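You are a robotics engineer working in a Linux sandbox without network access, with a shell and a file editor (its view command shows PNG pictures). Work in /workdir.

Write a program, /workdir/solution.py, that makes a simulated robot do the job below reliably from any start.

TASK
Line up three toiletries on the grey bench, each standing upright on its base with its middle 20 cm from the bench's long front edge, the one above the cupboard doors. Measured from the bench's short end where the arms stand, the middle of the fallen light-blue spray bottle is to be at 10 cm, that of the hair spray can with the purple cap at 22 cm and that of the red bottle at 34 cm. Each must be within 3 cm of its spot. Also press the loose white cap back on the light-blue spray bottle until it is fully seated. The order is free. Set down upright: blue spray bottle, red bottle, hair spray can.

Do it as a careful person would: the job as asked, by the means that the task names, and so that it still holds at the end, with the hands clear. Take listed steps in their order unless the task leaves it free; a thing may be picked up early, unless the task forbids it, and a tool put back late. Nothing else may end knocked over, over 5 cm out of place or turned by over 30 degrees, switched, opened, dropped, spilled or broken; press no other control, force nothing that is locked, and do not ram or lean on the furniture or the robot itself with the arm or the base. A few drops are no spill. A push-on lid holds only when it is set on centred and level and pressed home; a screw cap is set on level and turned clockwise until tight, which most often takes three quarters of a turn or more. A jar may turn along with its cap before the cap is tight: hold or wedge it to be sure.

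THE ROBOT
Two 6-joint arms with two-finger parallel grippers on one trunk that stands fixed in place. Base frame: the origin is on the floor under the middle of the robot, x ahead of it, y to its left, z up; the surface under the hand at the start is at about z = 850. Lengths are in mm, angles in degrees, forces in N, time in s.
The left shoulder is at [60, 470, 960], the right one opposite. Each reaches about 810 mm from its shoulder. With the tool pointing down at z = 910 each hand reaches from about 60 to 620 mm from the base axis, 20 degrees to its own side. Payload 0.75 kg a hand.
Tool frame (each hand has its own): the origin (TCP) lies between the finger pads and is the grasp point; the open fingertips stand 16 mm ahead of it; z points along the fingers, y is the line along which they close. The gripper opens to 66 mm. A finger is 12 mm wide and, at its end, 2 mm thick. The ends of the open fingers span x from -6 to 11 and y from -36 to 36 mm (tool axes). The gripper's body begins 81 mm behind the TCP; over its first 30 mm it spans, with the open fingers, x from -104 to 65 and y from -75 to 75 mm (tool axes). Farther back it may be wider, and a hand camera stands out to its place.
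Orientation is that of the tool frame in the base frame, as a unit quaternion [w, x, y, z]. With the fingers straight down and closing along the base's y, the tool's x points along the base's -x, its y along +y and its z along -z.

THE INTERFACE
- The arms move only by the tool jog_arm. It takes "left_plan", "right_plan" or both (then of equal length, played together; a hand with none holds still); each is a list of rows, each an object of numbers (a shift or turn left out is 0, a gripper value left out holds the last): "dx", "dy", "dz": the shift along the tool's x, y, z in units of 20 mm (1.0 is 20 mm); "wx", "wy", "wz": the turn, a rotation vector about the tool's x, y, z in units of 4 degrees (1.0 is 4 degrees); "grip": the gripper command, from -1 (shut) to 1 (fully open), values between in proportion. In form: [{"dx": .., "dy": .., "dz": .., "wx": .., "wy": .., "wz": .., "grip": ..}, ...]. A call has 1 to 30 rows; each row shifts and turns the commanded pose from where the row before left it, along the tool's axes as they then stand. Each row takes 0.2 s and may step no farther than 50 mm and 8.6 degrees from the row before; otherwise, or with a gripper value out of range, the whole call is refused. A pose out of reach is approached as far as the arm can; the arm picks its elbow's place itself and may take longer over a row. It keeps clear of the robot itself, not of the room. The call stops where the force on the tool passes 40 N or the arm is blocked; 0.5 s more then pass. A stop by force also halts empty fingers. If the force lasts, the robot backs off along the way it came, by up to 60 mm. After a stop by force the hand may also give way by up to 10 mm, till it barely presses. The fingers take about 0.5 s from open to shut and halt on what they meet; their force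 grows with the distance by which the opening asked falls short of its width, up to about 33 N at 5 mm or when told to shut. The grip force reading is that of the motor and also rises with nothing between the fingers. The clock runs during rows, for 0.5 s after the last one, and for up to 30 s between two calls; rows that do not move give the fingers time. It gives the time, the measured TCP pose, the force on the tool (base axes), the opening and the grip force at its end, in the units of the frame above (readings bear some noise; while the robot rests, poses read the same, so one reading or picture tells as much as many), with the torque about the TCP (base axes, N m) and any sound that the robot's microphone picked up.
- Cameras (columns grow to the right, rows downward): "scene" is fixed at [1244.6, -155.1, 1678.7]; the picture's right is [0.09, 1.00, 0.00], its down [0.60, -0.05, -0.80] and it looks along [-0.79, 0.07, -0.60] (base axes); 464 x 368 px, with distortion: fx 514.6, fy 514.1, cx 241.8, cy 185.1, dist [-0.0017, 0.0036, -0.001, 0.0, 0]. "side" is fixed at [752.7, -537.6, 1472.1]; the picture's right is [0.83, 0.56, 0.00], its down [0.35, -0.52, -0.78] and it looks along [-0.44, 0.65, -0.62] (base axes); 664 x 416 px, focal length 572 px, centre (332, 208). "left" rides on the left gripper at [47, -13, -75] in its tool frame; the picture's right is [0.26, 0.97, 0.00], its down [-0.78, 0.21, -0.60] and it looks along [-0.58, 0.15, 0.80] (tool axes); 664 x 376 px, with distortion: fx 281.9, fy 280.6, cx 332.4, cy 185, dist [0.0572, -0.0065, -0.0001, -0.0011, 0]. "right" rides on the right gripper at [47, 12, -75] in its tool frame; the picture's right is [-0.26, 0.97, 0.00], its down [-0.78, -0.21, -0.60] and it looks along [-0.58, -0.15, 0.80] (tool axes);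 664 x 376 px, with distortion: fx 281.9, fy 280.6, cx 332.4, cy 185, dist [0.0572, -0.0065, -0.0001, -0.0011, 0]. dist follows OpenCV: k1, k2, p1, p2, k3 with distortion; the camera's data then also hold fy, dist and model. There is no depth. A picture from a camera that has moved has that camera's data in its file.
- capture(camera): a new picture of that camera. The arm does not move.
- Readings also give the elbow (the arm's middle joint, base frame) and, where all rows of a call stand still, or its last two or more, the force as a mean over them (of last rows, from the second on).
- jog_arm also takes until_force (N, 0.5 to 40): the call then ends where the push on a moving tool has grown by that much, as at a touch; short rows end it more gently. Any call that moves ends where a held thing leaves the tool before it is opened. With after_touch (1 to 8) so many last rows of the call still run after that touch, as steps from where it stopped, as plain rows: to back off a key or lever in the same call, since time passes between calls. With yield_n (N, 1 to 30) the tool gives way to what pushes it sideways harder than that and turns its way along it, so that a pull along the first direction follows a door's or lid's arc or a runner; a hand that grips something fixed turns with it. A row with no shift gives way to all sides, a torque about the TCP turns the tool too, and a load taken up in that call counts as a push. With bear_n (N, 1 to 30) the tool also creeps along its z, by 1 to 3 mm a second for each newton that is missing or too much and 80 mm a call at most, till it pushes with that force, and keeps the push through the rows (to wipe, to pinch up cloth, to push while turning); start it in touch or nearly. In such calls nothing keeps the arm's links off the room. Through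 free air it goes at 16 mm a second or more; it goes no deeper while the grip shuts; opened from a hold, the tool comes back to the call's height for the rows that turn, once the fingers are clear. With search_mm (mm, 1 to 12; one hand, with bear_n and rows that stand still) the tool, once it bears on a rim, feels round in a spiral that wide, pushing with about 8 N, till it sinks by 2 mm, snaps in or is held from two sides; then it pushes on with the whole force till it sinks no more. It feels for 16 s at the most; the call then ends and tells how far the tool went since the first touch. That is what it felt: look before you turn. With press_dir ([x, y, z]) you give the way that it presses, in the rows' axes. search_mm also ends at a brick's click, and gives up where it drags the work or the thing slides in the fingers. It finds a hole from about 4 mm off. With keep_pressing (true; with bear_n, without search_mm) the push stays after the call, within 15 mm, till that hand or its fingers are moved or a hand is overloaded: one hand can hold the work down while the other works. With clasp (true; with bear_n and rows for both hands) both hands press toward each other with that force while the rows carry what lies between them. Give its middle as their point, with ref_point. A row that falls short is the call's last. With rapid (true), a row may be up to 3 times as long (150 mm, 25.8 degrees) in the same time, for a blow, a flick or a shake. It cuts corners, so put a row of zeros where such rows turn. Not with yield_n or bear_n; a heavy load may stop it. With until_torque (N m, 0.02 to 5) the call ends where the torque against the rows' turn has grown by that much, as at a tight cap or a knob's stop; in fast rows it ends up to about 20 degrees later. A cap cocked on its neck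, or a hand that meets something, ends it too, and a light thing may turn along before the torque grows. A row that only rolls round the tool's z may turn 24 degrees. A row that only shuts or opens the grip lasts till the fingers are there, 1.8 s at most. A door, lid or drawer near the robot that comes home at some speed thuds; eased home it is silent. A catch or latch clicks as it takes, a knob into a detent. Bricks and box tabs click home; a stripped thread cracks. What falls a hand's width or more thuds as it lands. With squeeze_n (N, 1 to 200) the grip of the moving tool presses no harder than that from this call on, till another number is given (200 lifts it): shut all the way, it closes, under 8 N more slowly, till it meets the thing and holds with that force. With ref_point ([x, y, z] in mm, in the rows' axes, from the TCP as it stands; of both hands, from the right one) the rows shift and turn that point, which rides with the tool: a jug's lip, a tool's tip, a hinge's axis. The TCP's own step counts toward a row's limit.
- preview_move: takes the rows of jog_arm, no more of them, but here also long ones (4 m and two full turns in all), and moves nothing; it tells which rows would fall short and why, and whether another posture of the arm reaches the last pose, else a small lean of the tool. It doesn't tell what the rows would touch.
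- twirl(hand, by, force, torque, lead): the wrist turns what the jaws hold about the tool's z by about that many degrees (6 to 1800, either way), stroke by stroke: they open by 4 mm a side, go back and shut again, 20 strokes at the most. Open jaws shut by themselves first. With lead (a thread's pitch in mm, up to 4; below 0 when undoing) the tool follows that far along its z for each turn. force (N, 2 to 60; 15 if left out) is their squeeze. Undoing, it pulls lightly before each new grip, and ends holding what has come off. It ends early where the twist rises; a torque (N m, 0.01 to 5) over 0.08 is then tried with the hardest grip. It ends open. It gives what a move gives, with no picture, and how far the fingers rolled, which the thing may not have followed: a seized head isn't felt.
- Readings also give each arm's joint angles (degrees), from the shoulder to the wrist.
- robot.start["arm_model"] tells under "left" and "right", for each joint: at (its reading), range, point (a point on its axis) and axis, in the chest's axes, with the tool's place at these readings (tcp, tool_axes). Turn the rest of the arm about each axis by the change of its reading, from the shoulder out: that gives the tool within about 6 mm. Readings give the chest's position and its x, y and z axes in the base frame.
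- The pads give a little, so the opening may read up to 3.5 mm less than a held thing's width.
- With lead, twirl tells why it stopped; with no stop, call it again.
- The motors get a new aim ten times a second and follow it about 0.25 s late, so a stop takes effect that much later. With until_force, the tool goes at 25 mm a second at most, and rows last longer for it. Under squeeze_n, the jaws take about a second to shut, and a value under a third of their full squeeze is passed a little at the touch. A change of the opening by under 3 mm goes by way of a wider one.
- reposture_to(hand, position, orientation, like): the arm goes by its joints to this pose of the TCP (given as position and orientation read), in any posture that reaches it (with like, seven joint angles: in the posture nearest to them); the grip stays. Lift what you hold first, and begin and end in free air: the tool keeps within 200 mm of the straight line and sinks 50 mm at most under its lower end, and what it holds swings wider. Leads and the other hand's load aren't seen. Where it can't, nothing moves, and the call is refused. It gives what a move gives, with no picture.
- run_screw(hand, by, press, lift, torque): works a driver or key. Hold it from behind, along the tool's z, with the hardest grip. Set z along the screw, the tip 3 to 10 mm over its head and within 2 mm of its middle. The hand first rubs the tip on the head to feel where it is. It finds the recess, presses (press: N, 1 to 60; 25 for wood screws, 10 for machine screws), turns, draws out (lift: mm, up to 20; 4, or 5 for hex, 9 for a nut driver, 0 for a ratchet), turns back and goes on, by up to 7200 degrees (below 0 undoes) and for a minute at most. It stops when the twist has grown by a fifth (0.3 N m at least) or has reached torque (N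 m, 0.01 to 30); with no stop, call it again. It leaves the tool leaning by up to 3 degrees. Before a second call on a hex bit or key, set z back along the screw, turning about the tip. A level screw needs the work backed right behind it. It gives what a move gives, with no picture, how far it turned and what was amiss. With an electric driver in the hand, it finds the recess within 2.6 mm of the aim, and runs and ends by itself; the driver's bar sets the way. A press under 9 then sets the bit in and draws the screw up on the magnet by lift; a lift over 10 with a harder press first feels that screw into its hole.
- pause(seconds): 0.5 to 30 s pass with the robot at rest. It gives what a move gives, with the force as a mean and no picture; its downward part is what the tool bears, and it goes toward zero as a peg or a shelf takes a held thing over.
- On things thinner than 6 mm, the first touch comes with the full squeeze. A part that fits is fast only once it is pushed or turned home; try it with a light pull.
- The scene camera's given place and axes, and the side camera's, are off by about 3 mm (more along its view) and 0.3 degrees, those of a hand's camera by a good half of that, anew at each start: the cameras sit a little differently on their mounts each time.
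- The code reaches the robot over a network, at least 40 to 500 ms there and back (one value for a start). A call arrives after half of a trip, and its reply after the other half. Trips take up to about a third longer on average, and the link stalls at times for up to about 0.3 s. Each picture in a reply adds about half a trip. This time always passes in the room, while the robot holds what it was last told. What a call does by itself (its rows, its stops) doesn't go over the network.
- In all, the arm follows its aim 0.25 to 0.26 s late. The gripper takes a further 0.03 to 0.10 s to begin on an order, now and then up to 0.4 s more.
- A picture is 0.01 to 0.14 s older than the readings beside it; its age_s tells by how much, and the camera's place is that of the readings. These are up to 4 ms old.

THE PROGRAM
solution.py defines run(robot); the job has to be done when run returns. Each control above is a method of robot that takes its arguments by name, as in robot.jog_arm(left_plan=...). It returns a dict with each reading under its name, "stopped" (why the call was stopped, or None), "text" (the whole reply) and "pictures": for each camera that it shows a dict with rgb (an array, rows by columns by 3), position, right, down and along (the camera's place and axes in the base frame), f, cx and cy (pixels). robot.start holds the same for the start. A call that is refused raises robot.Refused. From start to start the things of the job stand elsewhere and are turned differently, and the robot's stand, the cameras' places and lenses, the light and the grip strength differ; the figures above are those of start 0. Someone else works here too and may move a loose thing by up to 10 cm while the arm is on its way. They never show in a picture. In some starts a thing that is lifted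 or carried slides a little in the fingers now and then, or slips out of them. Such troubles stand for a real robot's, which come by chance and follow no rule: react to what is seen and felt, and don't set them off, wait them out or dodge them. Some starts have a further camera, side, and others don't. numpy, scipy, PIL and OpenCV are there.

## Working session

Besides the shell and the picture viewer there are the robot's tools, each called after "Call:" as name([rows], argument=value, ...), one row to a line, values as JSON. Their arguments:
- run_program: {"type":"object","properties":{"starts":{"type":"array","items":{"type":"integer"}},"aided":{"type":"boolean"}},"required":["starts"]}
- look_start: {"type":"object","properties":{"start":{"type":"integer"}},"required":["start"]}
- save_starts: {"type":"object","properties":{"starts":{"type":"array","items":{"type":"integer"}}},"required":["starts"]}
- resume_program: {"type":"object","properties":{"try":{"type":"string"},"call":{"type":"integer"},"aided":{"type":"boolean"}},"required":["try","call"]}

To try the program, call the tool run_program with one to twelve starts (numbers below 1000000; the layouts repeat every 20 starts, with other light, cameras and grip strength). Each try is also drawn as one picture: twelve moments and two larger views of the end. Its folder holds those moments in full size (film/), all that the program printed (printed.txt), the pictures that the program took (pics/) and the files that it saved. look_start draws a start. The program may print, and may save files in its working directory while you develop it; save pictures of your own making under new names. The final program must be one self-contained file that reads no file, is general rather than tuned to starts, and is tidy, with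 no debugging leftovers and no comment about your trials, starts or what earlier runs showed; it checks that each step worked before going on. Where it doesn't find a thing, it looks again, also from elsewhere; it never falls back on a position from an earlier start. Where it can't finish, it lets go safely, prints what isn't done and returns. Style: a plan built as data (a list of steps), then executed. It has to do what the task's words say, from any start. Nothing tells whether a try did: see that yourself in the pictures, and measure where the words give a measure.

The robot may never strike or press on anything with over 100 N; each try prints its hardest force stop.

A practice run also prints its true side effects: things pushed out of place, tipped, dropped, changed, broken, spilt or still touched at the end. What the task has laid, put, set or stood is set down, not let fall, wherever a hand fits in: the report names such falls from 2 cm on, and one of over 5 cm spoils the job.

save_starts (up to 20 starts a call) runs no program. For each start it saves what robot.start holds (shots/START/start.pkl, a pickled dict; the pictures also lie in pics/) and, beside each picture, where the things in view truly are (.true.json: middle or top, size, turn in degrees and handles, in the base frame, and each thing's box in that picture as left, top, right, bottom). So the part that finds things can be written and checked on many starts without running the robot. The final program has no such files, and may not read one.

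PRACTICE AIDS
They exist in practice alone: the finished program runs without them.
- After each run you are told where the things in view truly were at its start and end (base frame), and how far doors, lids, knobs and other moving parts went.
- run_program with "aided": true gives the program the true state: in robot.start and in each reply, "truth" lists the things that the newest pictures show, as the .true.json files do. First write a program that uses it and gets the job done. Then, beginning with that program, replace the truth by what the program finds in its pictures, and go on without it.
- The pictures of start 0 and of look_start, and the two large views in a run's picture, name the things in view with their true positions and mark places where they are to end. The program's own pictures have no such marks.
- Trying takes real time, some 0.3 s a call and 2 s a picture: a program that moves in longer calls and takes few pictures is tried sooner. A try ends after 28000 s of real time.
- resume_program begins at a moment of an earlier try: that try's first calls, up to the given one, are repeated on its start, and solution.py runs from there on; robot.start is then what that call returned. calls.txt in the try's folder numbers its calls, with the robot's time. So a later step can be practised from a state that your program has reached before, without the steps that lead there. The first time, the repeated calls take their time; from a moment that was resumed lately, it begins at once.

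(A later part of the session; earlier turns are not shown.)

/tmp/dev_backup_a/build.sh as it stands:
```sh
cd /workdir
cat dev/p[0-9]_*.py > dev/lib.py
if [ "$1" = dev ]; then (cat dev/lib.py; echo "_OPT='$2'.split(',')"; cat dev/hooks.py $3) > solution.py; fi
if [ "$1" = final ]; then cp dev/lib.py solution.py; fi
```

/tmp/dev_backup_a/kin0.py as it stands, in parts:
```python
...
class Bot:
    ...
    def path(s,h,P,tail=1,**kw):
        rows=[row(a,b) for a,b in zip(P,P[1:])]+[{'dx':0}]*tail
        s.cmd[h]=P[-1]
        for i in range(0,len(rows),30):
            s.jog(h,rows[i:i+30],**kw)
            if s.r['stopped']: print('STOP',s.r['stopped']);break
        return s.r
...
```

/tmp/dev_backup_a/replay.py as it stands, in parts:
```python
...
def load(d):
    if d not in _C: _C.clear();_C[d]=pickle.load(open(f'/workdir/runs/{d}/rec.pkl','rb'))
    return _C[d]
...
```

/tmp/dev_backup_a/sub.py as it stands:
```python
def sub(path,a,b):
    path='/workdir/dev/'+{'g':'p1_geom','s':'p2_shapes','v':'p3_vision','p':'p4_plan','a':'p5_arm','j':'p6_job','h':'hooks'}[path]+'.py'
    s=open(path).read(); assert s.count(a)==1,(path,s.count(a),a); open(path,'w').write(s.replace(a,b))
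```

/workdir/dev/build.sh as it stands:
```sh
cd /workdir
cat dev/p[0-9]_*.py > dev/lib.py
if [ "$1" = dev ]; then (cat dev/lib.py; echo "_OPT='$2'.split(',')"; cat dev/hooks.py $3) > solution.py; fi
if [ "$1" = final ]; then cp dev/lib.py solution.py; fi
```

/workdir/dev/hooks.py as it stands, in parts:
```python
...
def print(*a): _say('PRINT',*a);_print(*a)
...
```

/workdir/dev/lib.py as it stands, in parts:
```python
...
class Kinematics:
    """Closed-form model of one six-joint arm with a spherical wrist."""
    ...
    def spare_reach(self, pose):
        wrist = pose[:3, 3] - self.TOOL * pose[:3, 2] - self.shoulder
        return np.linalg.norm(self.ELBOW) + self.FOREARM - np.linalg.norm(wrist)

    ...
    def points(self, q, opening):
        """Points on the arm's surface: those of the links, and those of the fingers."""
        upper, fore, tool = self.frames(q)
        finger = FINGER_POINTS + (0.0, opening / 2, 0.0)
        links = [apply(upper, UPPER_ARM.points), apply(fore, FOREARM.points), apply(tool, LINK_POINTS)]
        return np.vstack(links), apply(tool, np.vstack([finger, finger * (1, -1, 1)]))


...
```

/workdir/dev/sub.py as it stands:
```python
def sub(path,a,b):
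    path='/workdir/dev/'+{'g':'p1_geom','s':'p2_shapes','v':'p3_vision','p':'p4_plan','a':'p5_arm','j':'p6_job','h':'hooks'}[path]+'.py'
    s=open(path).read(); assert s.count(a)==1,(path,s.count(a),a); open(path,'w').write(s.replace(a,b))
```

```bash
cd /workdir/dev; python - <<'E'
from sub import sub
sub('a','''                pace = step * (0.4 if min(a[2], b[2]) < self.STRETCHED else 1.0)
                count = math.ceil(max(distance, 5 * angle, 4 * np.abs(b - a).max(), 1.0) / pace)
''','''                count = math.ceil(max(distance, 5 * angle, 4 * np.abs(b - a).max(), 1.0) / step)
''')
sub('a','''    STRETCHED = 50.0  # with the elbow bent less, the shoulder's friction reads as a large force on the tool
''','')
sub('a','''            if stopped and self.kin.spare_reach(self.reading) > 60:
''','''            stretched = self.kin.spare_reach(self.reading) < 60  # here the joints' friction alone can stop a call
            if stopped and not stretched:
''')
E
cd ..; bash dev/build.sh; export OMP_NUM_THREADS=1; python - <<'E'
import sys;sys.path.insert(0,'dev')
from replay import *
for d in ('017_start95','017_start115'):
    R=load(d);print(d);K=Kinematics(R['start']['arm_model']['right'],R['start']['chest position'])
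    for i,(n,kw,r) in enumerate(R['log']):
        if n!='capture' and r.get('stopped'):
            q=np.delete(r['right_joint angles'],2);P=np.vstack(K.points(q,r['right_opening']))
            T=next(x[2]['truth'] for x in R['log'][i::-1] if x[0]=='capture' and x[1]['camera']=='scene');T=T.get('things') if isinstance(T,dict) else T
            near=sorted((round(np.linalg.norm(P-t['centre'],axis=1).min()),t['name']) for t in T if 'centre' in t and 'oil' not in t['name'])[:2]
            print(i+1,np.array(r['right_position']).round(),'F',np.array(r['right_force']).round(),'q',q[:3].round(),'low',round(P[:,2].min()-850),near)
E
grep -h travel runs/017*/log.txt | grep -v " +1 " | cut -c1-30 | xargs
```

```text
017_start95
26 [611.   2. 957.] F [3. 4. 0.] q [42. 52. 41.] low 91 [(95, 'face mist spray button'), (105, 'lid')]
27 [620. -13. 965.] F [10.  9.  4.] q [41. 51. 41.] low 93 [(97, 'face mist spray button'), (117, 'lid')]
28 [624. -21. 964.] F [-4. -4.  1.] q [41. 51. 42.] low 94 [(93, 'face mist spray button'), (123, 'face mist bottle')]
29 [639. -48. 972.] F [-6. -6.  0.] q [39. 49. 44.] low 97 [(95, 'face mist spray button'), (128, 'face mist bottle')]
30 [647. -62. 967.] F [3. 2. 1.] q [38. 49. 45.] low 97 [(90, 'face mist spray button'), (125, 'face mist bottle')]
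31 [654. -75. 967.] F [-24. -18.  -6.] q [37. 48. 47.] low 98 [(89, 'face mist spray button'), (125, 'face mist bottle')]
017_start115
24 [610.  11. 956.] F [3. 3. 2.] q [41. 54. 36.] low 88 [(96, 'face mist spray button'), (105, 'lid')]
25 [621.  -8. 960.] F [-15. -13.  -2.] q [40. 53. 37.] low 90 [(92, 'face mist spray button'), (119, 'lid')]
26 [630. -23. 961.] F [-15. -11.  -3.] q [39. 52. 38.] low 91 [(90, 'face mist spray button'), (124, 'face mist bottle')]
27 [634. -34. 960.] F [-5. -4.  0.] q [39. 52. 40.] low 92 [(87, 'face mist spray button'), (122, 'face mist bottle')]
28 [642. -49. 963.] F [7. 6. 4.] q [38. 50. 42.] low 94 [(89, 'face mist spray button'), (124, 'face mist bottle')]
29 [644. -59. 956.] F [-9. -8. -2.] q [38. 50. 44.] low 90 [(83, 'face mist spray button'), (118, 'face mist bottle')]
travel 24 +7 miss [0.1 0. travel 103 +2 miss [-0.4 0 travel 169 +2 miss [-0.7 0 travel 26 +5 miss [0.3 -0. travel 125 +2 miss [-0.5 0 travel 170 +2 miss [-0.4 0 travel 184 +2 miss [-0.4 0 travel 26 +7 miss [0. 0.1 travel 172 +3 miss [-0.8 0
```

```bash
cd /workdir && bash dev/build.sh final && python3 -c "import ast;ast.parse(open('solution.py').read())" && wc -l solution.py && awk 'length>120' solution.py | head && grep -n "open(\|pickle\|truth\|debug\|TODO\|import " solution.py
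```

```text
1743 solution.py
7:import math
8:from collections import Counter, namedtuple
10:import cv2
11:import numpy as np
12:from scipy.sparse.csgraph import dijkstra
13:from scipy.spatial import ConvexHull
14:from scipy.spatial.transform import Rotation
```

```bash
cd /workdir && sed -n 1,620p solution.py
```

```text
"""Line up three toiletries on the bench and press the cap back on the spray bottle.

Things are found by fitting outline models to the pictures. Grasps and paths are chosen
against a collision model, and every grasp is aimed with the hand's own camera.
Lengths are in mm, angles in degrees, poses are 4 x 4 matrices in the base frame.
"""
import math
from collections import Counter, namedtuple

import cv2
import numpy as np
from scipy.sparse.csgraph import dijkstra
from scipy.spatial import ConvexHull
from scipy.spatial.transform import Rotation

BENCH_Z = 850.0
UP = np.array([0.0, 0.0, 1.0])


# ---------------------------------------------------------------- geometry

def unit(v):
    return v / np.maximum(np.linalg.norm(v, axis=-1, keepdims=True), 1e-9)


def wrap(angle):
    return (angle + 180.0) % 360.0 - 180.0


def ramp(x, zero, one):
    return np.clip((x - zero) / (one - zero), 0.0, 1.0)


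def rotation(vector):
    return Rotation.from_rotvec(np.radians(vector)).as_matrix()


def rotation_vector(matrix):
    return np.degrees(Rotation.from_matrix(matrix).as_rotvec())


def about_y(angle):
    c, s = math.cos(math.radians(angle)), math.sin(math.radians(angle))
    return np.array([[c, 0.0, s], [0.0, 1.0, 0.0], [-s, 0.0, c]])


def about_z(angle):
    c, s = math.cos(math.radians(angle)), math.sin(math.radians(angle))
    return np.array([[c, -s, 0.0], [s, c, 0.0], [0.0, 0.0, 1.0]])


def turn_between(a, b):
    """The shortest rotation that takes the unit vector a to the unit vector b."""
    axis = np.cross(a, b)
    return rotation(unit(axis) * math.degrees(math.atan2(np.linalg.norm(axis), a @ b)))


def angle_between(a, b):
    return math.degrees(math.acos(np.clip(a @ b, -1.0, 1.0)))


def heading(v):
    return math.degrees(math.atan2(v[1], v[0]))


def make_pose(matrix, position):
    pose = np.eye(4)
    pose[:3, :3], pose[:3, 3] = matrix, position
    return pose


def inverse(pose):
    return make_pose(pose[:3, :3].T, -pose[:3, :3].T @ pose[:3, 3])


def apply(pose, points):
    return np.asarray(points, float) @ pose[:3, :3].T + pose[:3, 3]


def shifted(pose, shift):
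    return make_pose(pose[:3, :3], pose[:3, 3] + shift)


def turned(pose, matrix, pivot):
    return make_pose(matrix @ pose[:3, :3], pivot + matrix @ (pose[:3, 3] - pivot))


def difference(a, b):
    """The turn and the shift (base axes) that lead from pose b to pose a."""
    return np.r_[rotation_vector(a[:3, :3] @ b[:3, :3].T), a[:3, 3] - b[:3, 3]]


def displaced(pose, change):
    return make_pose(rotation(change[:3]) @ pose[:3, :3], pose[:3, 3] + change[3:])


def gap(a, b):
    """Distance and angle from one pose to another."""
    cosine = (np.sum(a[:3, :3] * b[:3, :3]) - 1.0) / 2.0
    return np.linalg.norm(a[:3, 3] - b[:3, 3]), math.degrees(math.acos(np.clip(cosine, -1.0, 1.0)))


def straight_line(a, b, step_mm, step_deg):
    """Poses from a (left out) to b."""
    distance, angle = gap(a, b)
    count = max(1, math.ceil(max(distance / step_mm, angle / step_deg)))
    turn = rotation_vector(a[:3, :3].T @ b[:3, :3])
    return [make_pose(a[:3, :3] @ rotation(t * turn), (1 - t) * a[:3, 3] + t * b[:3, 3])
            for t in np.arange(1, count + 1) / count]


def aim(yaw, pitch):
    """Tool axes: fingers toward yaw, pitched down by pitch, closing level, camera underneath."""
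    return about_z(yaw) @ about_y(90.0 + pitch)


# ---------------------------------------------------------------- the robot's body

class Hull:
    """A convex part, kept as its planes and as points along its edges."""

    def __init__(self, near, far, spacing=18.0):
        """near and far are rectangles (x0, x1, y0, y1, z)."""
        rings = [np.array([(x0, y0, z), (x1, y0, z), (x1, y1, z), (x0, y1, z)], float)
                 for x0, x1, y0, y1, z in (near, far)]
        self.planes = ConvexHull(np.vstack(rings)).equations
        edges = list(zip(*rings)) + [(r[i], r[i - 1]) for r in rings for i in range(4)]
        points = [np.linspace(a, b, 2 + int(np.linalg.norm(a - b) / spacing)) for a, b in edges]
        self.points = np.unique(np.vstack(points).round(2), axis=0)

    def hides(self, eye, points, margin):
        """Which of the rays from the eye to the points (own axes) pass through the part."""
        start = self.planes[:, :3] @ eye + self.planes[:, 3] - margin
        slope = (points - eye) @ self.planes[:, :3].T
        with np.errstate(divide="ignore", invalid="ignore"):
            crossing = -start / slope
        enter = np.where(slope < 0, crossing, 0.0).max(axis=1)
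        leave = np.where(slope >= 0, crossing, 1.0).min(axis=1)
        return (np.maximum(enter, 0.0) < np.minimum(leave, 1.0))


def box(x0, x1, y0, y1, z0, z1, spacing=18.0):
    return Hull((x0, x1, y0, y1, z0), (x0, x1, y0, y1, z1), spacing)


FULL_OPENING = 66.0
FINGERTIP = 16.0
FINGER = [Hull((-6, 7, 0, 2, FINGERTIP), (-23, 34, 0, 25, -52), 12.0), box(-23, 30, 0, 25, -81, -52)]
HAND = [box(-24, 24, -78, 78, -107, -81), box(-32, 24, -24, 24, -150, -107),
        box(-105, -32, -23, 23, -143, -99), box(-42, 30, -34, 34, -228, -150)]
HAND_CAMERA = box(24, 65, -22, 22, -94, -72)
FOREARM = box(-26, 26, -34, 34, -20, 300, 30.0)
UPPER_ARM = box(-25, 70, -34, 34, 60, 325, 40.0)
LINK_POINTS = np.vstack([part.points for part in HAND + [HAND_CAMERA]])
FINGER_POINTS = np.vstack([part.points for part in FINGER])


class Kinematics:
    """Closed-form model of one six-joint arm with a spherical wrist."""

    ELBOW = np.array([60.0, 0.0, 300.0])
    FOREARM = 300.0
    TOOL = 200.0
    MOVING = [0, 1, 3, 4, 5, 6]
    LEAN_BACK = 14.0

    def __init__(self, model, chest):
        self.shoulder = np.array(chest) + model["point"][1]
        self.sign = math.copysign(1.0, model["axis"][0][2])
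        self.limits = np.array(model["range"], float)[self.MOVING]
        self.limits[1, 0] = -self.LEAN_BACK  # a wall may stand close behind the elbow

    def frames(self, q):
        """Poses of the upper arm, the forearm and the tool."""
        upper = about_z(self.sign * q[0]) @ about_y(q[1])
        fore = upper @ about_y(q[2]) @ about_z(self.sign * q[3])
        tool = fore @ about_y(q[4]) @ about_z(self.sign * q[5])
        elbow = self.shoulder + upper @ self.ELBOW
        tcp = elbow + self.FOREARM * fore[:, 2] + self.TOOL * tool[:, 2]
        return make_pose(upper, self.shoulder), make_pose(fore, elbow), make_pose(tool, tcp)

    def tool(self, q):
        return self.frames(q)[2]

    def jacobian(self, q):
        tool = self.tool(q)
        return np.column_stack([difference(self.tool(q + 0.1 * joint), tool) / 0.1 for joint in np.eye(6)])

    def spare_reach(self, pose):
        wrist = pose[:3, 3] - self.TOOL * pose[:3, 2] - self.shoulder
        return np.linalg.norm(self.ELBOW) + self.FOREARM - np.linalg.norm(wrist)

    def postures(self, pose, margin=3.0):
        """The joint angles that give this tool pose: none, one or two sets."""
        wrist = pose[:3, 3] - self.TOOL * pose[:3, 2] - self.shoulder
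        a, b, d = np.linalg.norm(self.ELBOW), self.FOREARM, np.linalg.norm(wrist)
        if not 100.0 < d < a + b - 0.5:
            return []
        offset = math.degrees(math.atan2(self.ELBOW[0], self.ELBOW[2]))
        waist = heading(wrist)
        lean = angle_between(wrist / d, UP) - math.degrees(math.acos((a * a + d * d - b * b) / (2 * a * d)))
        bend = 180.0 - math.degrees(math.acos((a * a + b * b - d * d) / (2 * a * b)))
        m = (about_z(waist) @ about_y(lean + bend)).T @ pose[:3, :3]
        roll, pitch, spin = heading(m[:, 2]), angle_between(m[:, 2], UP), heading((-m[2, 0], m[2, 1]))
        found = [np.array([self.sign * waist, lean - offset, bend + offset, wrap(self.sign * roll + flip),
                           -pitch if flip else pitch, wrap(self.sign * spin + flip)]) for flip in (0, 180)]
        return [q for q in found
                if np.all(q > self.limits[:, 0] + margin) and np.all(q < self.limits[:, 1] - margin)]

    def nearest_posture(self, pose, q, margin=3.0):
        return min(self.postures(pose, margin), key=lambda other: np.abs(other - q).sum(), default=None)

    def parts(self, q, tool, opening):
        """(pose, hull) of each convex part; the hand camera is left out."""
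        upper, fore, _ = self.frames(q)
        sides = [tool @ make_pose(np.diag([1.0, s, 1.0]), (0.0, s * opening / 2, 0.0)) for s in (1, -1)]
        return ([(upper, UPPER_ARM), (fore, FOREARM)] + [(tool, part) for part in HAND]
                + [(side, part) for side in sides for part in FINGER])

    def points(self, q, opening):
        """Points on the arm's surface: those of the links, and those of the fingers."""
        upper, fore, tool = self.frames(q)
        finger = FINGER_POINTS + (0.0, opening / 2, 0.0)
        links = [apply(upper, UPPER_ARM.points), apply(fore, FOREARM.points), apply(tool, LINK_POINTS)]
        return np.vstack(links), apply(tool, np.vstack([finger, finger * (1, -1, 1)]))


# ---------------------------------------------------------------- the things

class Shape:
    """A stack of rounded sections along z, with the colour of each band between them."""

    SIDES = 40

    def __init__(self, sections, power=2.0, creases=()):
        """sections: (z, half width, half depth, colour up to the next section)."""
        z, a, b, _ = zip(*sections)
        self.levels, self.wide, self.deep, self.power = np.array(z), np.array(a), np.array(b), power
        self.height, self.radius, self.thin = z[-1], max(a), max(b)
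        self.round = power == 2.0
        rings, self.bands = [(0.0, 0.01, 0.01)], [sections[0][3]]
        for low, high in zip(sections, sections[1:]):
            count = math.ceil((high[0] - low[0]) / 6.0)
            rings += list(np.linspace(low[:3], high[:3], count, endpoint=False))
            self.bands += [low[3]] * count
        rings = np.array(rings + [sections[-1][:3], (z[-1], 0.01, 0.01)])
        self.bands = np.array(self.bands + [sections[-1][3]])
        around = np.linspace(0, 2 * np.pi, self.SIDES, endpoint=False)
        c, s = np.cos(around), np.sin(around)
        scale = (np.abs(c) ** power + np.abs(s) ** power) ** (-1 / power)
        grid = np.stack([np.outer(rings[:, 1], c * scale), np.outer(rings[:, 2], s * scale),
                         np.outer(rings[:, 0], np.ones(self.SIDES))], axis=-1)
        following = np.roll(grid, -1, axis=1)
        self.hull = grid[np.r_[1:len(grid) - 2:3, -2], ::4].reshape(-1, 3)
        self.centres = ((grid[:-1] + grid[1:] + following[:-1] + following[1:]) / 4).reshape(-1, 3)
        self.normals = unit(np.cross(following[:-1] - grid[1:], following[1:] - grid[:-1])).reshape(-1, 3)
        face = np.arange(len(self.centres)).reshape(-1, self.SIDES)
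        self.colours = np.repeat(self.bands, self.SIDES)
        self.starts = np.vstack([grid[1:-2].reshape(-1, 3), grid[1:-1].reshape(-1, 3)])
        self.ends = np.vstack([grid[2:-1].reshape(-1, 3), following[1:-1].reshape(-1, 3)])
        self.faces = np.array([np.concatenate([face[1:-1].ravel(), face[:-1].ravel()]),
                               np.concatenate([np.roll(face, 1, axis=1)[1:-1].ravel(), face[1:].ravel()])])
        self.marked = np.isin(self.starts[:, 2], creases) & (self.starts[:, 2] == self.ends[:, 2])

    def outline(self, eye):
        """The edges that show from the eye: starts, ends, a point on the face each bounds, its colour."""
        facing = np.sum(self.normals * (eye - self.centres), axis=1) > 0
        first, second = facing[self.faces]
        shown = (first != second) | (self.marked & first & second)
        stronger = np.isin(self.colours[self.faces[0]], ("blue", "purple"))
        face = np.where(first & (stronger | ~second), self.faces[0], self.faces[1])[shown]
        inner = self.centres[face] - np.where((first != second)[shown, None], self.normals[face], 0.0)
        return self.starts[shown], self.ends[shown], inner, self.colours[face]

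    def contains(self, points, margin):
        z = points[..., 2]
        a = np.interp(z, self.levels, self.wide) + margin
        b = np.interp(z, self.levels, self.deep) + margin
        inside = np.abs(points[..., 0] / a) ** self.power + np.abs(points[..., 1] / b) ** self.power < 1
        return inside & (z > -margin) & (z < self.height + margin)

    def distance(self, points):
        """About how far the points (own axes) lie outside."""
        z = points[:, 2]
        flat = self.radius - self.thin
        side = np.hypot(np.maximum(np.abs(points[:, 0]) - flat, 0.0), points[:, 1]) - self.thin
        end = np.maximum(-z, z - self.height)
        return np.hypot(np.maximum(side, 0.0), np.maximum(end, 0.0)) + np.minimum(np.maximum(side, end), 0.0)


def turned_shape(sections, creases=()):
    return Shape([(z, r, r, colour) for z, r, colour in sections], creases=creases)


SPRAY = turned_shape([(0, 20.0, "white"), (2.5, 22.5, "white"), (7, 22.6, "blue"), (132.3, 22.6, "white"),
                      (136.6, 20.5, "white"), (141.6, 14.0, "white"), (142, 12.2, "white"), (161, 12.2, "white"),
                      (161.8, 11.3, "none"), (162, 3.0, "none"), (166.8, 3.0, "none"), (167, 7.6, "white"),
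                      (181, 7.6, "white")], creases=(7, 132.3))
CAP = turned_shape([(0, 16.3, "white"), (49, 16.4, "bright")], creases=(49,))
CAP_SEAT = 142.5
CAPPED = turned_shape([(0, 20.0, "white"), (2.5, 22.5, "white"), (7, 22.6, "blue"), (132.3, 22.6, "white"),
                       (136.6, 20.5, "white"), (CAP_SEAT, 16.3, "white"), (CAP_SEAT + 49, 16.4, "bright")],
                      creases=(7, 132.3))
CAN = turned_shape([(0, 22.0, "none"), (3, 23.0, "purple"), (12, 23.2, "print"), (108, 23.2, "purple"),
                    (118, 23.2, "none"), (123, 23.4, "purple"), (160, 23.2, "purple"),
                    (163.7, 21.8, "purple"), (165.2, 18.5, "purple")], creases=(123,))
RED = Shape([(0, 22.5, 11.5, "red"), (3, 24.7, 13.8, "red"), (10, 25.7, 15.0, "red"), (30, 26.8, 15.7, "red"),
             (60, 28.5, 16.3, "red"), (100, 30.7, 16.9, "red"), (124, 30.8, 17.2, "red"), (137, 28.8, 16.9, "red"),
             (150, 24.5, 15.7, "red"), (160, 23.8, 15.3, "red"), (172, 23.5, 15.2, "red"),
             (176, 21.3, 13.4, "gloss")], power=2.9, creases=(176,))


class Thing:
    """What is believed about one thing. Its pose has the origin at its base and z along its axis."""

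    def __init__(self, name, shape, colour, band):
        self.name, self.shape, self.colour, self.band = name, shape, colour, band
        self.pose = None
        self.resting = True

    @property
    def axis(self):
        return self.pose[:3, 2]

    @property
    def upright(self):
        return self.axis[2] > 0.9

    @property
    def middle(self):
        return self.at(self.shape.height / 2)

    @property
    def spine(self):
        return self.at(np.linspace(10.0, self.shape.height, 8)[:, None])

    def at(self, height):
        return self.pose[:3, 3] + height * self.axis

    def standing(self, x, y, yaw=0.0):
        return make_pose(about_z(yaw), (x, y, BENCH_Z))

    def lying(self, x, y, yaw):
        """Flat on the bench, with its middle over x, y and its top toward yaw."""
        axes = about_z(yaw) @ about_y(90.0) @ about_z(90.0)
        return make_pose(axes, np.array([x, y, BENCH_Z + self.shape.thin]) - self.shape.height / 2 * axes[:, 2])

    def copy_at(self, pose):
        other = Thing(self.name, self.shape, self.colour, self.band)
        other.pose, other.resting = pose, self.resting
        return other

    def distance(self, points):
        return self.shape.distance(apply(inverse(self.pose), points))

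    def hides(self, eye, points, margin):
        local = inverse(self.pose)
        eye, points = apply(local, eye), apply(local, points)
        rays = unit(eye - points)
        nearest = np.sum(((0, 0, self.shape.height / 2) - points) * rays, axis=1)
        steps = nearest[:, None] + np.linspace(-0.55, 0.55, 45) * self.shape.height
        between = (steps > 2.0) & (steps < np.linalg.norm(eye - points, axis=1)[:, None])
        probes = points[:, None] + steps[..., None] * rays[:, None]
        return (self.shape.contains(probes, margin) & between).any(axis=1)


def the_things():
    return {"red": Thing("red bottle", RED, "red", (10, 165)),
            "can": Thing("hair spray can", CAN, "purple", (127, 160)),
            "spray": Thing("blue spray bottle", SPRAY, "blue", (12, 128)),
            "cap": Thing("white cap", CAP, "bright", (8, 41))}


# ---------------------------------------------------------------- pictures

class View:
    """One picture, its camera, and the parts of the robot that may hide things in it."""

    def __init__(self, picture, robot_parts, tool=None):
        self.rgb = np.asarray(picture["rgb"], np.float32)[..., :3] / 255
        self.focal = np.array([picture["f"], picture.get("fy", picture["f"])])
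        self.centre = np.array([picture["cx"], picture["cy"]])
        self.distortion = np.array(picture.get("dist", np.zeros(5)), float)
        axes = np.column_stack([picture["right"], picture["down"], picture["along"]])
        self.given = make_pose(Rotation.from_matrix(axes).as_matrix(), picture["position"])
        self.expected = self.given.copy()
        self.pose = self.given.copy()
        self.robot_parts = robot_parts
        self.read_tool = tool
        self.doubt = np.array([0.3] * 3 + [3.5] * 3 if tool is None else [3.5] * 3 + [7.0] * 3)
        self.tolerance = 1.2 if tool is None else 2.0
        self.colours = self.sort_colours()

    def sort_colours(self):
        hue, saturation, value = cv2.split(cv2.cvtColor(cv2.GaussianBlur(self.rgb, (0, 0), 0.7), cv2.COLOR_RGB2HSV))

        def tint(middle, width, least, darkest):
            return (ramp(np.abs(wrap(hue - middle)), width + 8, width) * ramp(saturation, least, least + 0.13)
                    * ramp(value, darkest, 1.6 * darkest))

        white = ramp(saturation, 0.36, 0.24) * ramp(value, 0.12, 0.22)
        purple = tint(283, 27, 0.16, 0.07)
        red = tint(6, 12, 0.5, 0.09)
        return {"red": red, "purple": purple, "blue": tint(199, 11, 0.24, 0.22), "white": white,
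                "bright": white * value, "print": np.maximum(white, purple),
                "gloss": np.maximum(red, ramp(value, 0.55, 0.7))}

    @property
    def eye(self):
        return self.pose[:3, 3]

    @property
    def tool(self):
        """Where the hand that carries this camera truly is, as far as the fit tells."""
        return self.pose @ inverse(self.given) @ self.read_tool

    def project(self, points):
        """Pixels of the points; those behind the camera land far outside."""
        local = (points - self.eye) @ self.pose[:3, :3]
        depth = np.maximum(local[..., 2], 1e-3)
        x, y = np.clip(local[..., 0] / depth, -2, 2), np.clip(local[..., 1] / depth, -2, 2)
        k1, k2, p1, p2, k3 = self.distortion
        r2 = x * x + y * y
        radial = 1 + r2 * (k1 + r2 * (k2 + r2 * k3))
        bent = np.stack([x * radial + 2 * p1 * x * y + p2 * (r2 + 2 * x * x),
                         y * radial + p1 * (r2 + 2 * y * y) + 2 * p2 * x * y], axis=-1)
        return np.where(local[..., 2:] > 10.0, bent * self.focal + self.centre, -1e4)

    def frames(self, pixels, border=2.0):
        height, width = self.rgb.shape[:2]
        return np.all((pixels > border) & (pixels < (width - 1 - border, height - 1 - border)), axis=-1)

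    @staticmethod
    def sample(image, pixels):
        flat = pixels.reshape(-1, 2).astype(np.float32)
        rows = np.resize(flat, (len(flat) // 1024 + 1, 1024, 2))
        values = cv2.remap(image, rows, None, cv2.INTER_LINEAR, borderMode=cv2.BORDER_REPLICATE)
        return values.reshape((-1,) + image.shape[2:])[:len(flat)].reshape(pixels.shape[:-1] + image.shape[2:])

    def shows(self, points, things=(), skin=0.0):
        """Which points lie in the picture with neither the robot nor one of the things in front."""
        clear = self.frames(self.project(points))
        points = points + skin * unit(self.eye - points)
        for_robot = apply(self.expected @ inverse(self.pose), points)
        for pose, hull in self.robot_parts:
            local = inverse(pose)
            margin = 1.5 if gap(pose, self.expected)[0] < 120 else 5.0
            clear &= ~hull.hides(apply(local, self.expected[:3, 3]), apply(local, for_robot), margin)
        for thing in things:
            clear &= ~thing.hides(self.eye, points, 1.0)
        return clear


PALE = ("white", "print", "gloss")
Outline = namedtuple("Outline", "points pixels normals lengths colours")


def visible_outline(view, thing, others):
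    """Points on the thing's outline in the view, each with its outward direction in the picture."""
    starts, ends, inner, colours = thing.shape.outline(apply(inverse(thing.pose), view.eye))
    points = apply(thing.pose, (starts + ends) / 2)
    pixels = view.project(points)
    along = view.project(apply(thing.pose, ends)) - view.project(apply(thing.pose, starts))
    lengths = np.linalg.norm(along, axis=1)
    normals = unit(along[:, ::-1] * (1, -1))
    normals *= np.sign(np.sum(normals * (pixels - view.project(apply(thing.pose, inner))), axis=1))[:, None]
    keep = (colours != "none") & (lengths > 0.3) & (lengths < 200) & view.shows(points, others)
    keep &= ~thing.hides(view.eye, points, -0.8)
    colours = colours if thing.upright else np.where(colours == "bright", "white", colours)
    return Outline(points[keep], pixels[keep], normals[keep], lengths[keep], colours[keep])


def edge_strength(view, outline, pixels):
    """How much the picture at the pixels (outline points first) looks like that part of the outline."""
    normals = outline.normals.reshape((-1,) + (1,) * (pixels.ndim - 2) + (2,))
    along = normals[..., ::-1] * (1, -1)
    inner, outer = (sum(view.sample(view.rgb, pixels + side * normals + t * along) for t in (-1.2, 0, 1.2)) / 3
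                    for side in (-1.0, 1.0))
    change = np.linalg.norm(inner - outer, axis=-1) / (0.1 + (inner + outer).mean(axis=-1) / 2)
    fitting = np.zeros(change.shape)
    sheen = np.clip(3.0 * view.focal[0] / np.linalg.norm(outline.points - view.eye, axis=1), 2.2, 9.0)
    for colour in set(outline.colours):
        mine = outline.colours == colour
        inside, outside, deeper = (view.sample(view.colours[colour], (pixels + side * normals)[mine])
                                   for side in (-2.2, 2.2, -sheen.reshape(normals.shape[:-1] + (1,))))
        if colour == "bright":
            fitting[mine] = ramp(inside - outside, 0.0, 0.08) * ramp(inside, 0.25, 0.4)
        elif colour in PALE:
            fitting[mine] = 0.6 * inside
        else:
            fitting[mine] = np.clip(1.5 * (np.maximum(inside, 0.4 * deeper) - outside), 0.0, 1.0)
    return change, fitting * view.frames(pixels)


def find_edges(view, outline, reach):
    """For each outline point the offset (px) to the likeliest edge, and the trust in it."""
    step = 0.5 if reach < 6 else 1.0
    offsets = np.arange(-reach - step, reach + 1.5 * step, step)
    probes = outline.pixels[:, None] + offsets[:, None] * outline.normals[:, None]
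    change, fitting = edge_strength(view, outline, probes)
    before, here, after = change[:, :-2], change[:, 1:-1], change[:, 2:]
    trust = ramp(here, 0.04, 0.25) * fitting[:, 1:-1] * ((here >= before) & (here > after))
    best = np.argmax(trust * (1 + here) * np.exp(-(offsets[1:-1] / reach) ** 2), axis=1)
    at = np.arange(len(best)), best
    fine = 0.5 * (before[at] - after[at]) / np.minimum(before[at] - 2 * here[at] + after[at], -1e-6)
    return offsets[1:-1][best] + step * np.clip(fine, -0.5, 0.5), trust[at]


def support(view, thing, others):
    """The share of the visible outline that lies on an edge, and that outline's length in pixels."""
    outline = visible_outline(view, thing, others)
    if len(outline.points) < 6:
        return 0.0, 0.0
    offsets, trust = find_edges(view, outline, 3.0)
    weights = outline.lengths * np.where(np.isin(outline.colours, PALE), 0.4, 1.0)
    hits = ramp(trust, 0.05, 0.4) * np.exp(-(offsets / view.tolerance) ** 2)
    return float(hits @ weights / weights.sum()), float(outline.lengths.sum())


class Match(namedtuple("Match", "pose share length")):
    """How well a pose agrees with some views: the share of its outline on edges, and how much of it shows."""

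    @property
    def evidence(self):
        """Above zero where the pictures speak for the pose, below where against it, zero where they hide it."""
        return (self.share - 0.4) * self.length


def match(views, thing, others):
    shares, lengths = np.array([support(view, thing, others) for view in views]).T
    lengths = np.minimum(lengths, 150.0)
    return Match(thing.pose.copy(), shares @ lengths / max(lengths.sum(), 40.0), lengths.sum())


RESTING_DOUBT = np.array([0.02, 0.02, 40.0, 30.0, 30.0, 0.5])


def fit(views, things, others=(), reaches=(8, 6, 4, 3, 2.5), doubts=None, cameras=True):
    """Move the things, and the cameras within their doubt, until the outlines lie on the edges."""
    bodies = list(things) + list(views)
    pivots = [np.array([0, 0, t.shape.height / 2]) for t in things] + [np.zeros(3)] * len(views)
    priors = [t.pose.copy() for t in things] + [v.expected if cameras else v.pose.copy() for v in views]
    doubts = list(doubts or [RESTING_DOUBT] * len(things))
    doubts += [v.doubt if cameras else np.full(6, 1e-3) for v in views]
    stiffness = np.concatenate(doubts) ** -2.0
    for reach in reaches:
        centres = [apply(body.pose, pivot) for body, pivot in zip(bodies, pivots)]
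        rows, offsets, weights = [], [], []
        for v, view in enumerate(views, len(things)):
            for t, thing in enumerate(things):
                outline = visible_outline(view, thing, [o for o in (*things, *others) if o is not thing])
                if len(outline.points) < 6:
                    continue
                offset, trust = find_edges(view, outline, reach)
                slope = np.sum((view.project(outline.points[:, None] + 0.1 * np.eye(3)) - outline.pixels[:, None])
                               * outline.normals[:, None], axis=-1) / 0.1
                row = np.zeros((len(slope), 6 * len(bodies)))
                for index, sign in ((t, 1), (v, -1)):
                    lever = np.radians(np.cross(outline.points - centres[index], slope))
                    row[:, 6 * index:6 * index + 6] = sign * np.hstack([lever, slope])
                rows.append(row)
                offsets.append(offset)
                weights.append(trust * outline.lengths * min(0.25, 80.0 / outline.lengths.sum()))
        if not rows:
            return
        rows, offsets, weights = np.vstack(rows), np.concatenate(offsets), np.concatenate(weights)
        drift = np.concatenate([np.r_[difference(body.pose, prior)[:3], centre - apply(prior, pivot)]
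                                for body, prior, pivot, centre in zip(bodies, priors, pivots, centres)])
        step = np.zeros(len(drift))
        for scale in (reach, reach / 2, reach / 3, reach / 4, reach / 4):
            robust = weights / (1 + ((offsets - rows @ step) / scale) ** 2) ** 2 / max(1.0, reach / 4) ** 2
            step = np.linalg.solve(rows.T @ (robust[:, None] * rows) + np.diag(stiffness),
                                   rows.T @ (robust * offsets) - stiffness * drift)
        for body, centre, change in zip(bodies, centres, step.reshape(-1, 6)):
            body.pose = shifted(turned(body.pose, rotation(change[:3]), centre), change[3:])


def picture_shifts(view, things, others, span, count=1):
    """The best shifts (px) of the things' outlines over the picture, each with its score."""
    stride = max(1.5, span / 18.0)
    line = np.arange(-span, span + 0.1, stride)
    shifts = np.stack(np.meshgrid(line, line), axis=-1)
    scores = np.zeros(shifts.shape[:2])
    for thing in things:
        outline = visible_outline(view, thing, [o for o in (*things, *others) if o is not thing])
        if len(outline.points) < 6:
            continue
        outline = Outline(*(field[::math.ceil(len(outline.points) / 70)] for field in outline))
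        change, fitting = edge_strength(view, outline, outline.pixels[:, None, None] + shifts)
        scores += np.tensordot(np.minimum(outline.lengths, 8.0), ramp(change, 0.04, 0.25) * fitting, 1)
    scores = cv2.GaussianBlur(scores, (0, 0), 0.9) * np.exp(-0.4 * np.sum(shifts ** 2, axis=-1) / span ** 2)
    peaks = scores >= cv2.dilate(scores, np.ones((5, 5)))
    return shifts[peaks][np.argsort(-scores[peaks])[:count]]


def swing_camera(view, shift):
    """Turn the camera so that what it sees moves by the shift (px)."""
    turn = turn_between(unit(np.r_[shift / view.focal, 1.0]), UP)
    view.pose = view.pose @ make_pose(turn, np.zeros(3))


# ---------------------------------------------------------------- finding things

SEARCH_X, SEARCH_Y = (200.0, 800.0), (-400.0, 220.0)


def colour_scores(view, thing, origins, axis):
    """For each base point: the thing's colour on its band, less that beside it. A standing cap shows by its top."""
    by_top = thing.shape is CAP and axis[2] > 0.9
    on_axis = origins[:, None] + np.outer([thing.shape.height] if by_top else np.linspace(*thing.band, 6), axis)
    across = unit(np.cross(on_axis[:, :1] - view.eye, axis))
    if by_top:
        around = np.radians(np.arange(0, 360, 40))[:, None]
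        ring = thing.shape.radius * (np.cos(around) * across + np.sin(around) * np.cross(axis, across))
        inner, outer = on_axis + 0.65 * ring, on_axis + 1.45 * ring
    else:
        inner = np.concatenate([on_axis + s * 0.6 * thing.shape.thin * across for s in (-1, 0, 1)], axis=1)
        beyond = origins[:, None] + np.outer([-28.0, thing.shape.height + 28.0], axis)
        beside = [on_axis + s * (thing.shape.radius + 9) * across for s in (-1, 1)]
        outer = np.concatenate(beside + [beyond] * 2, axis=1)
```

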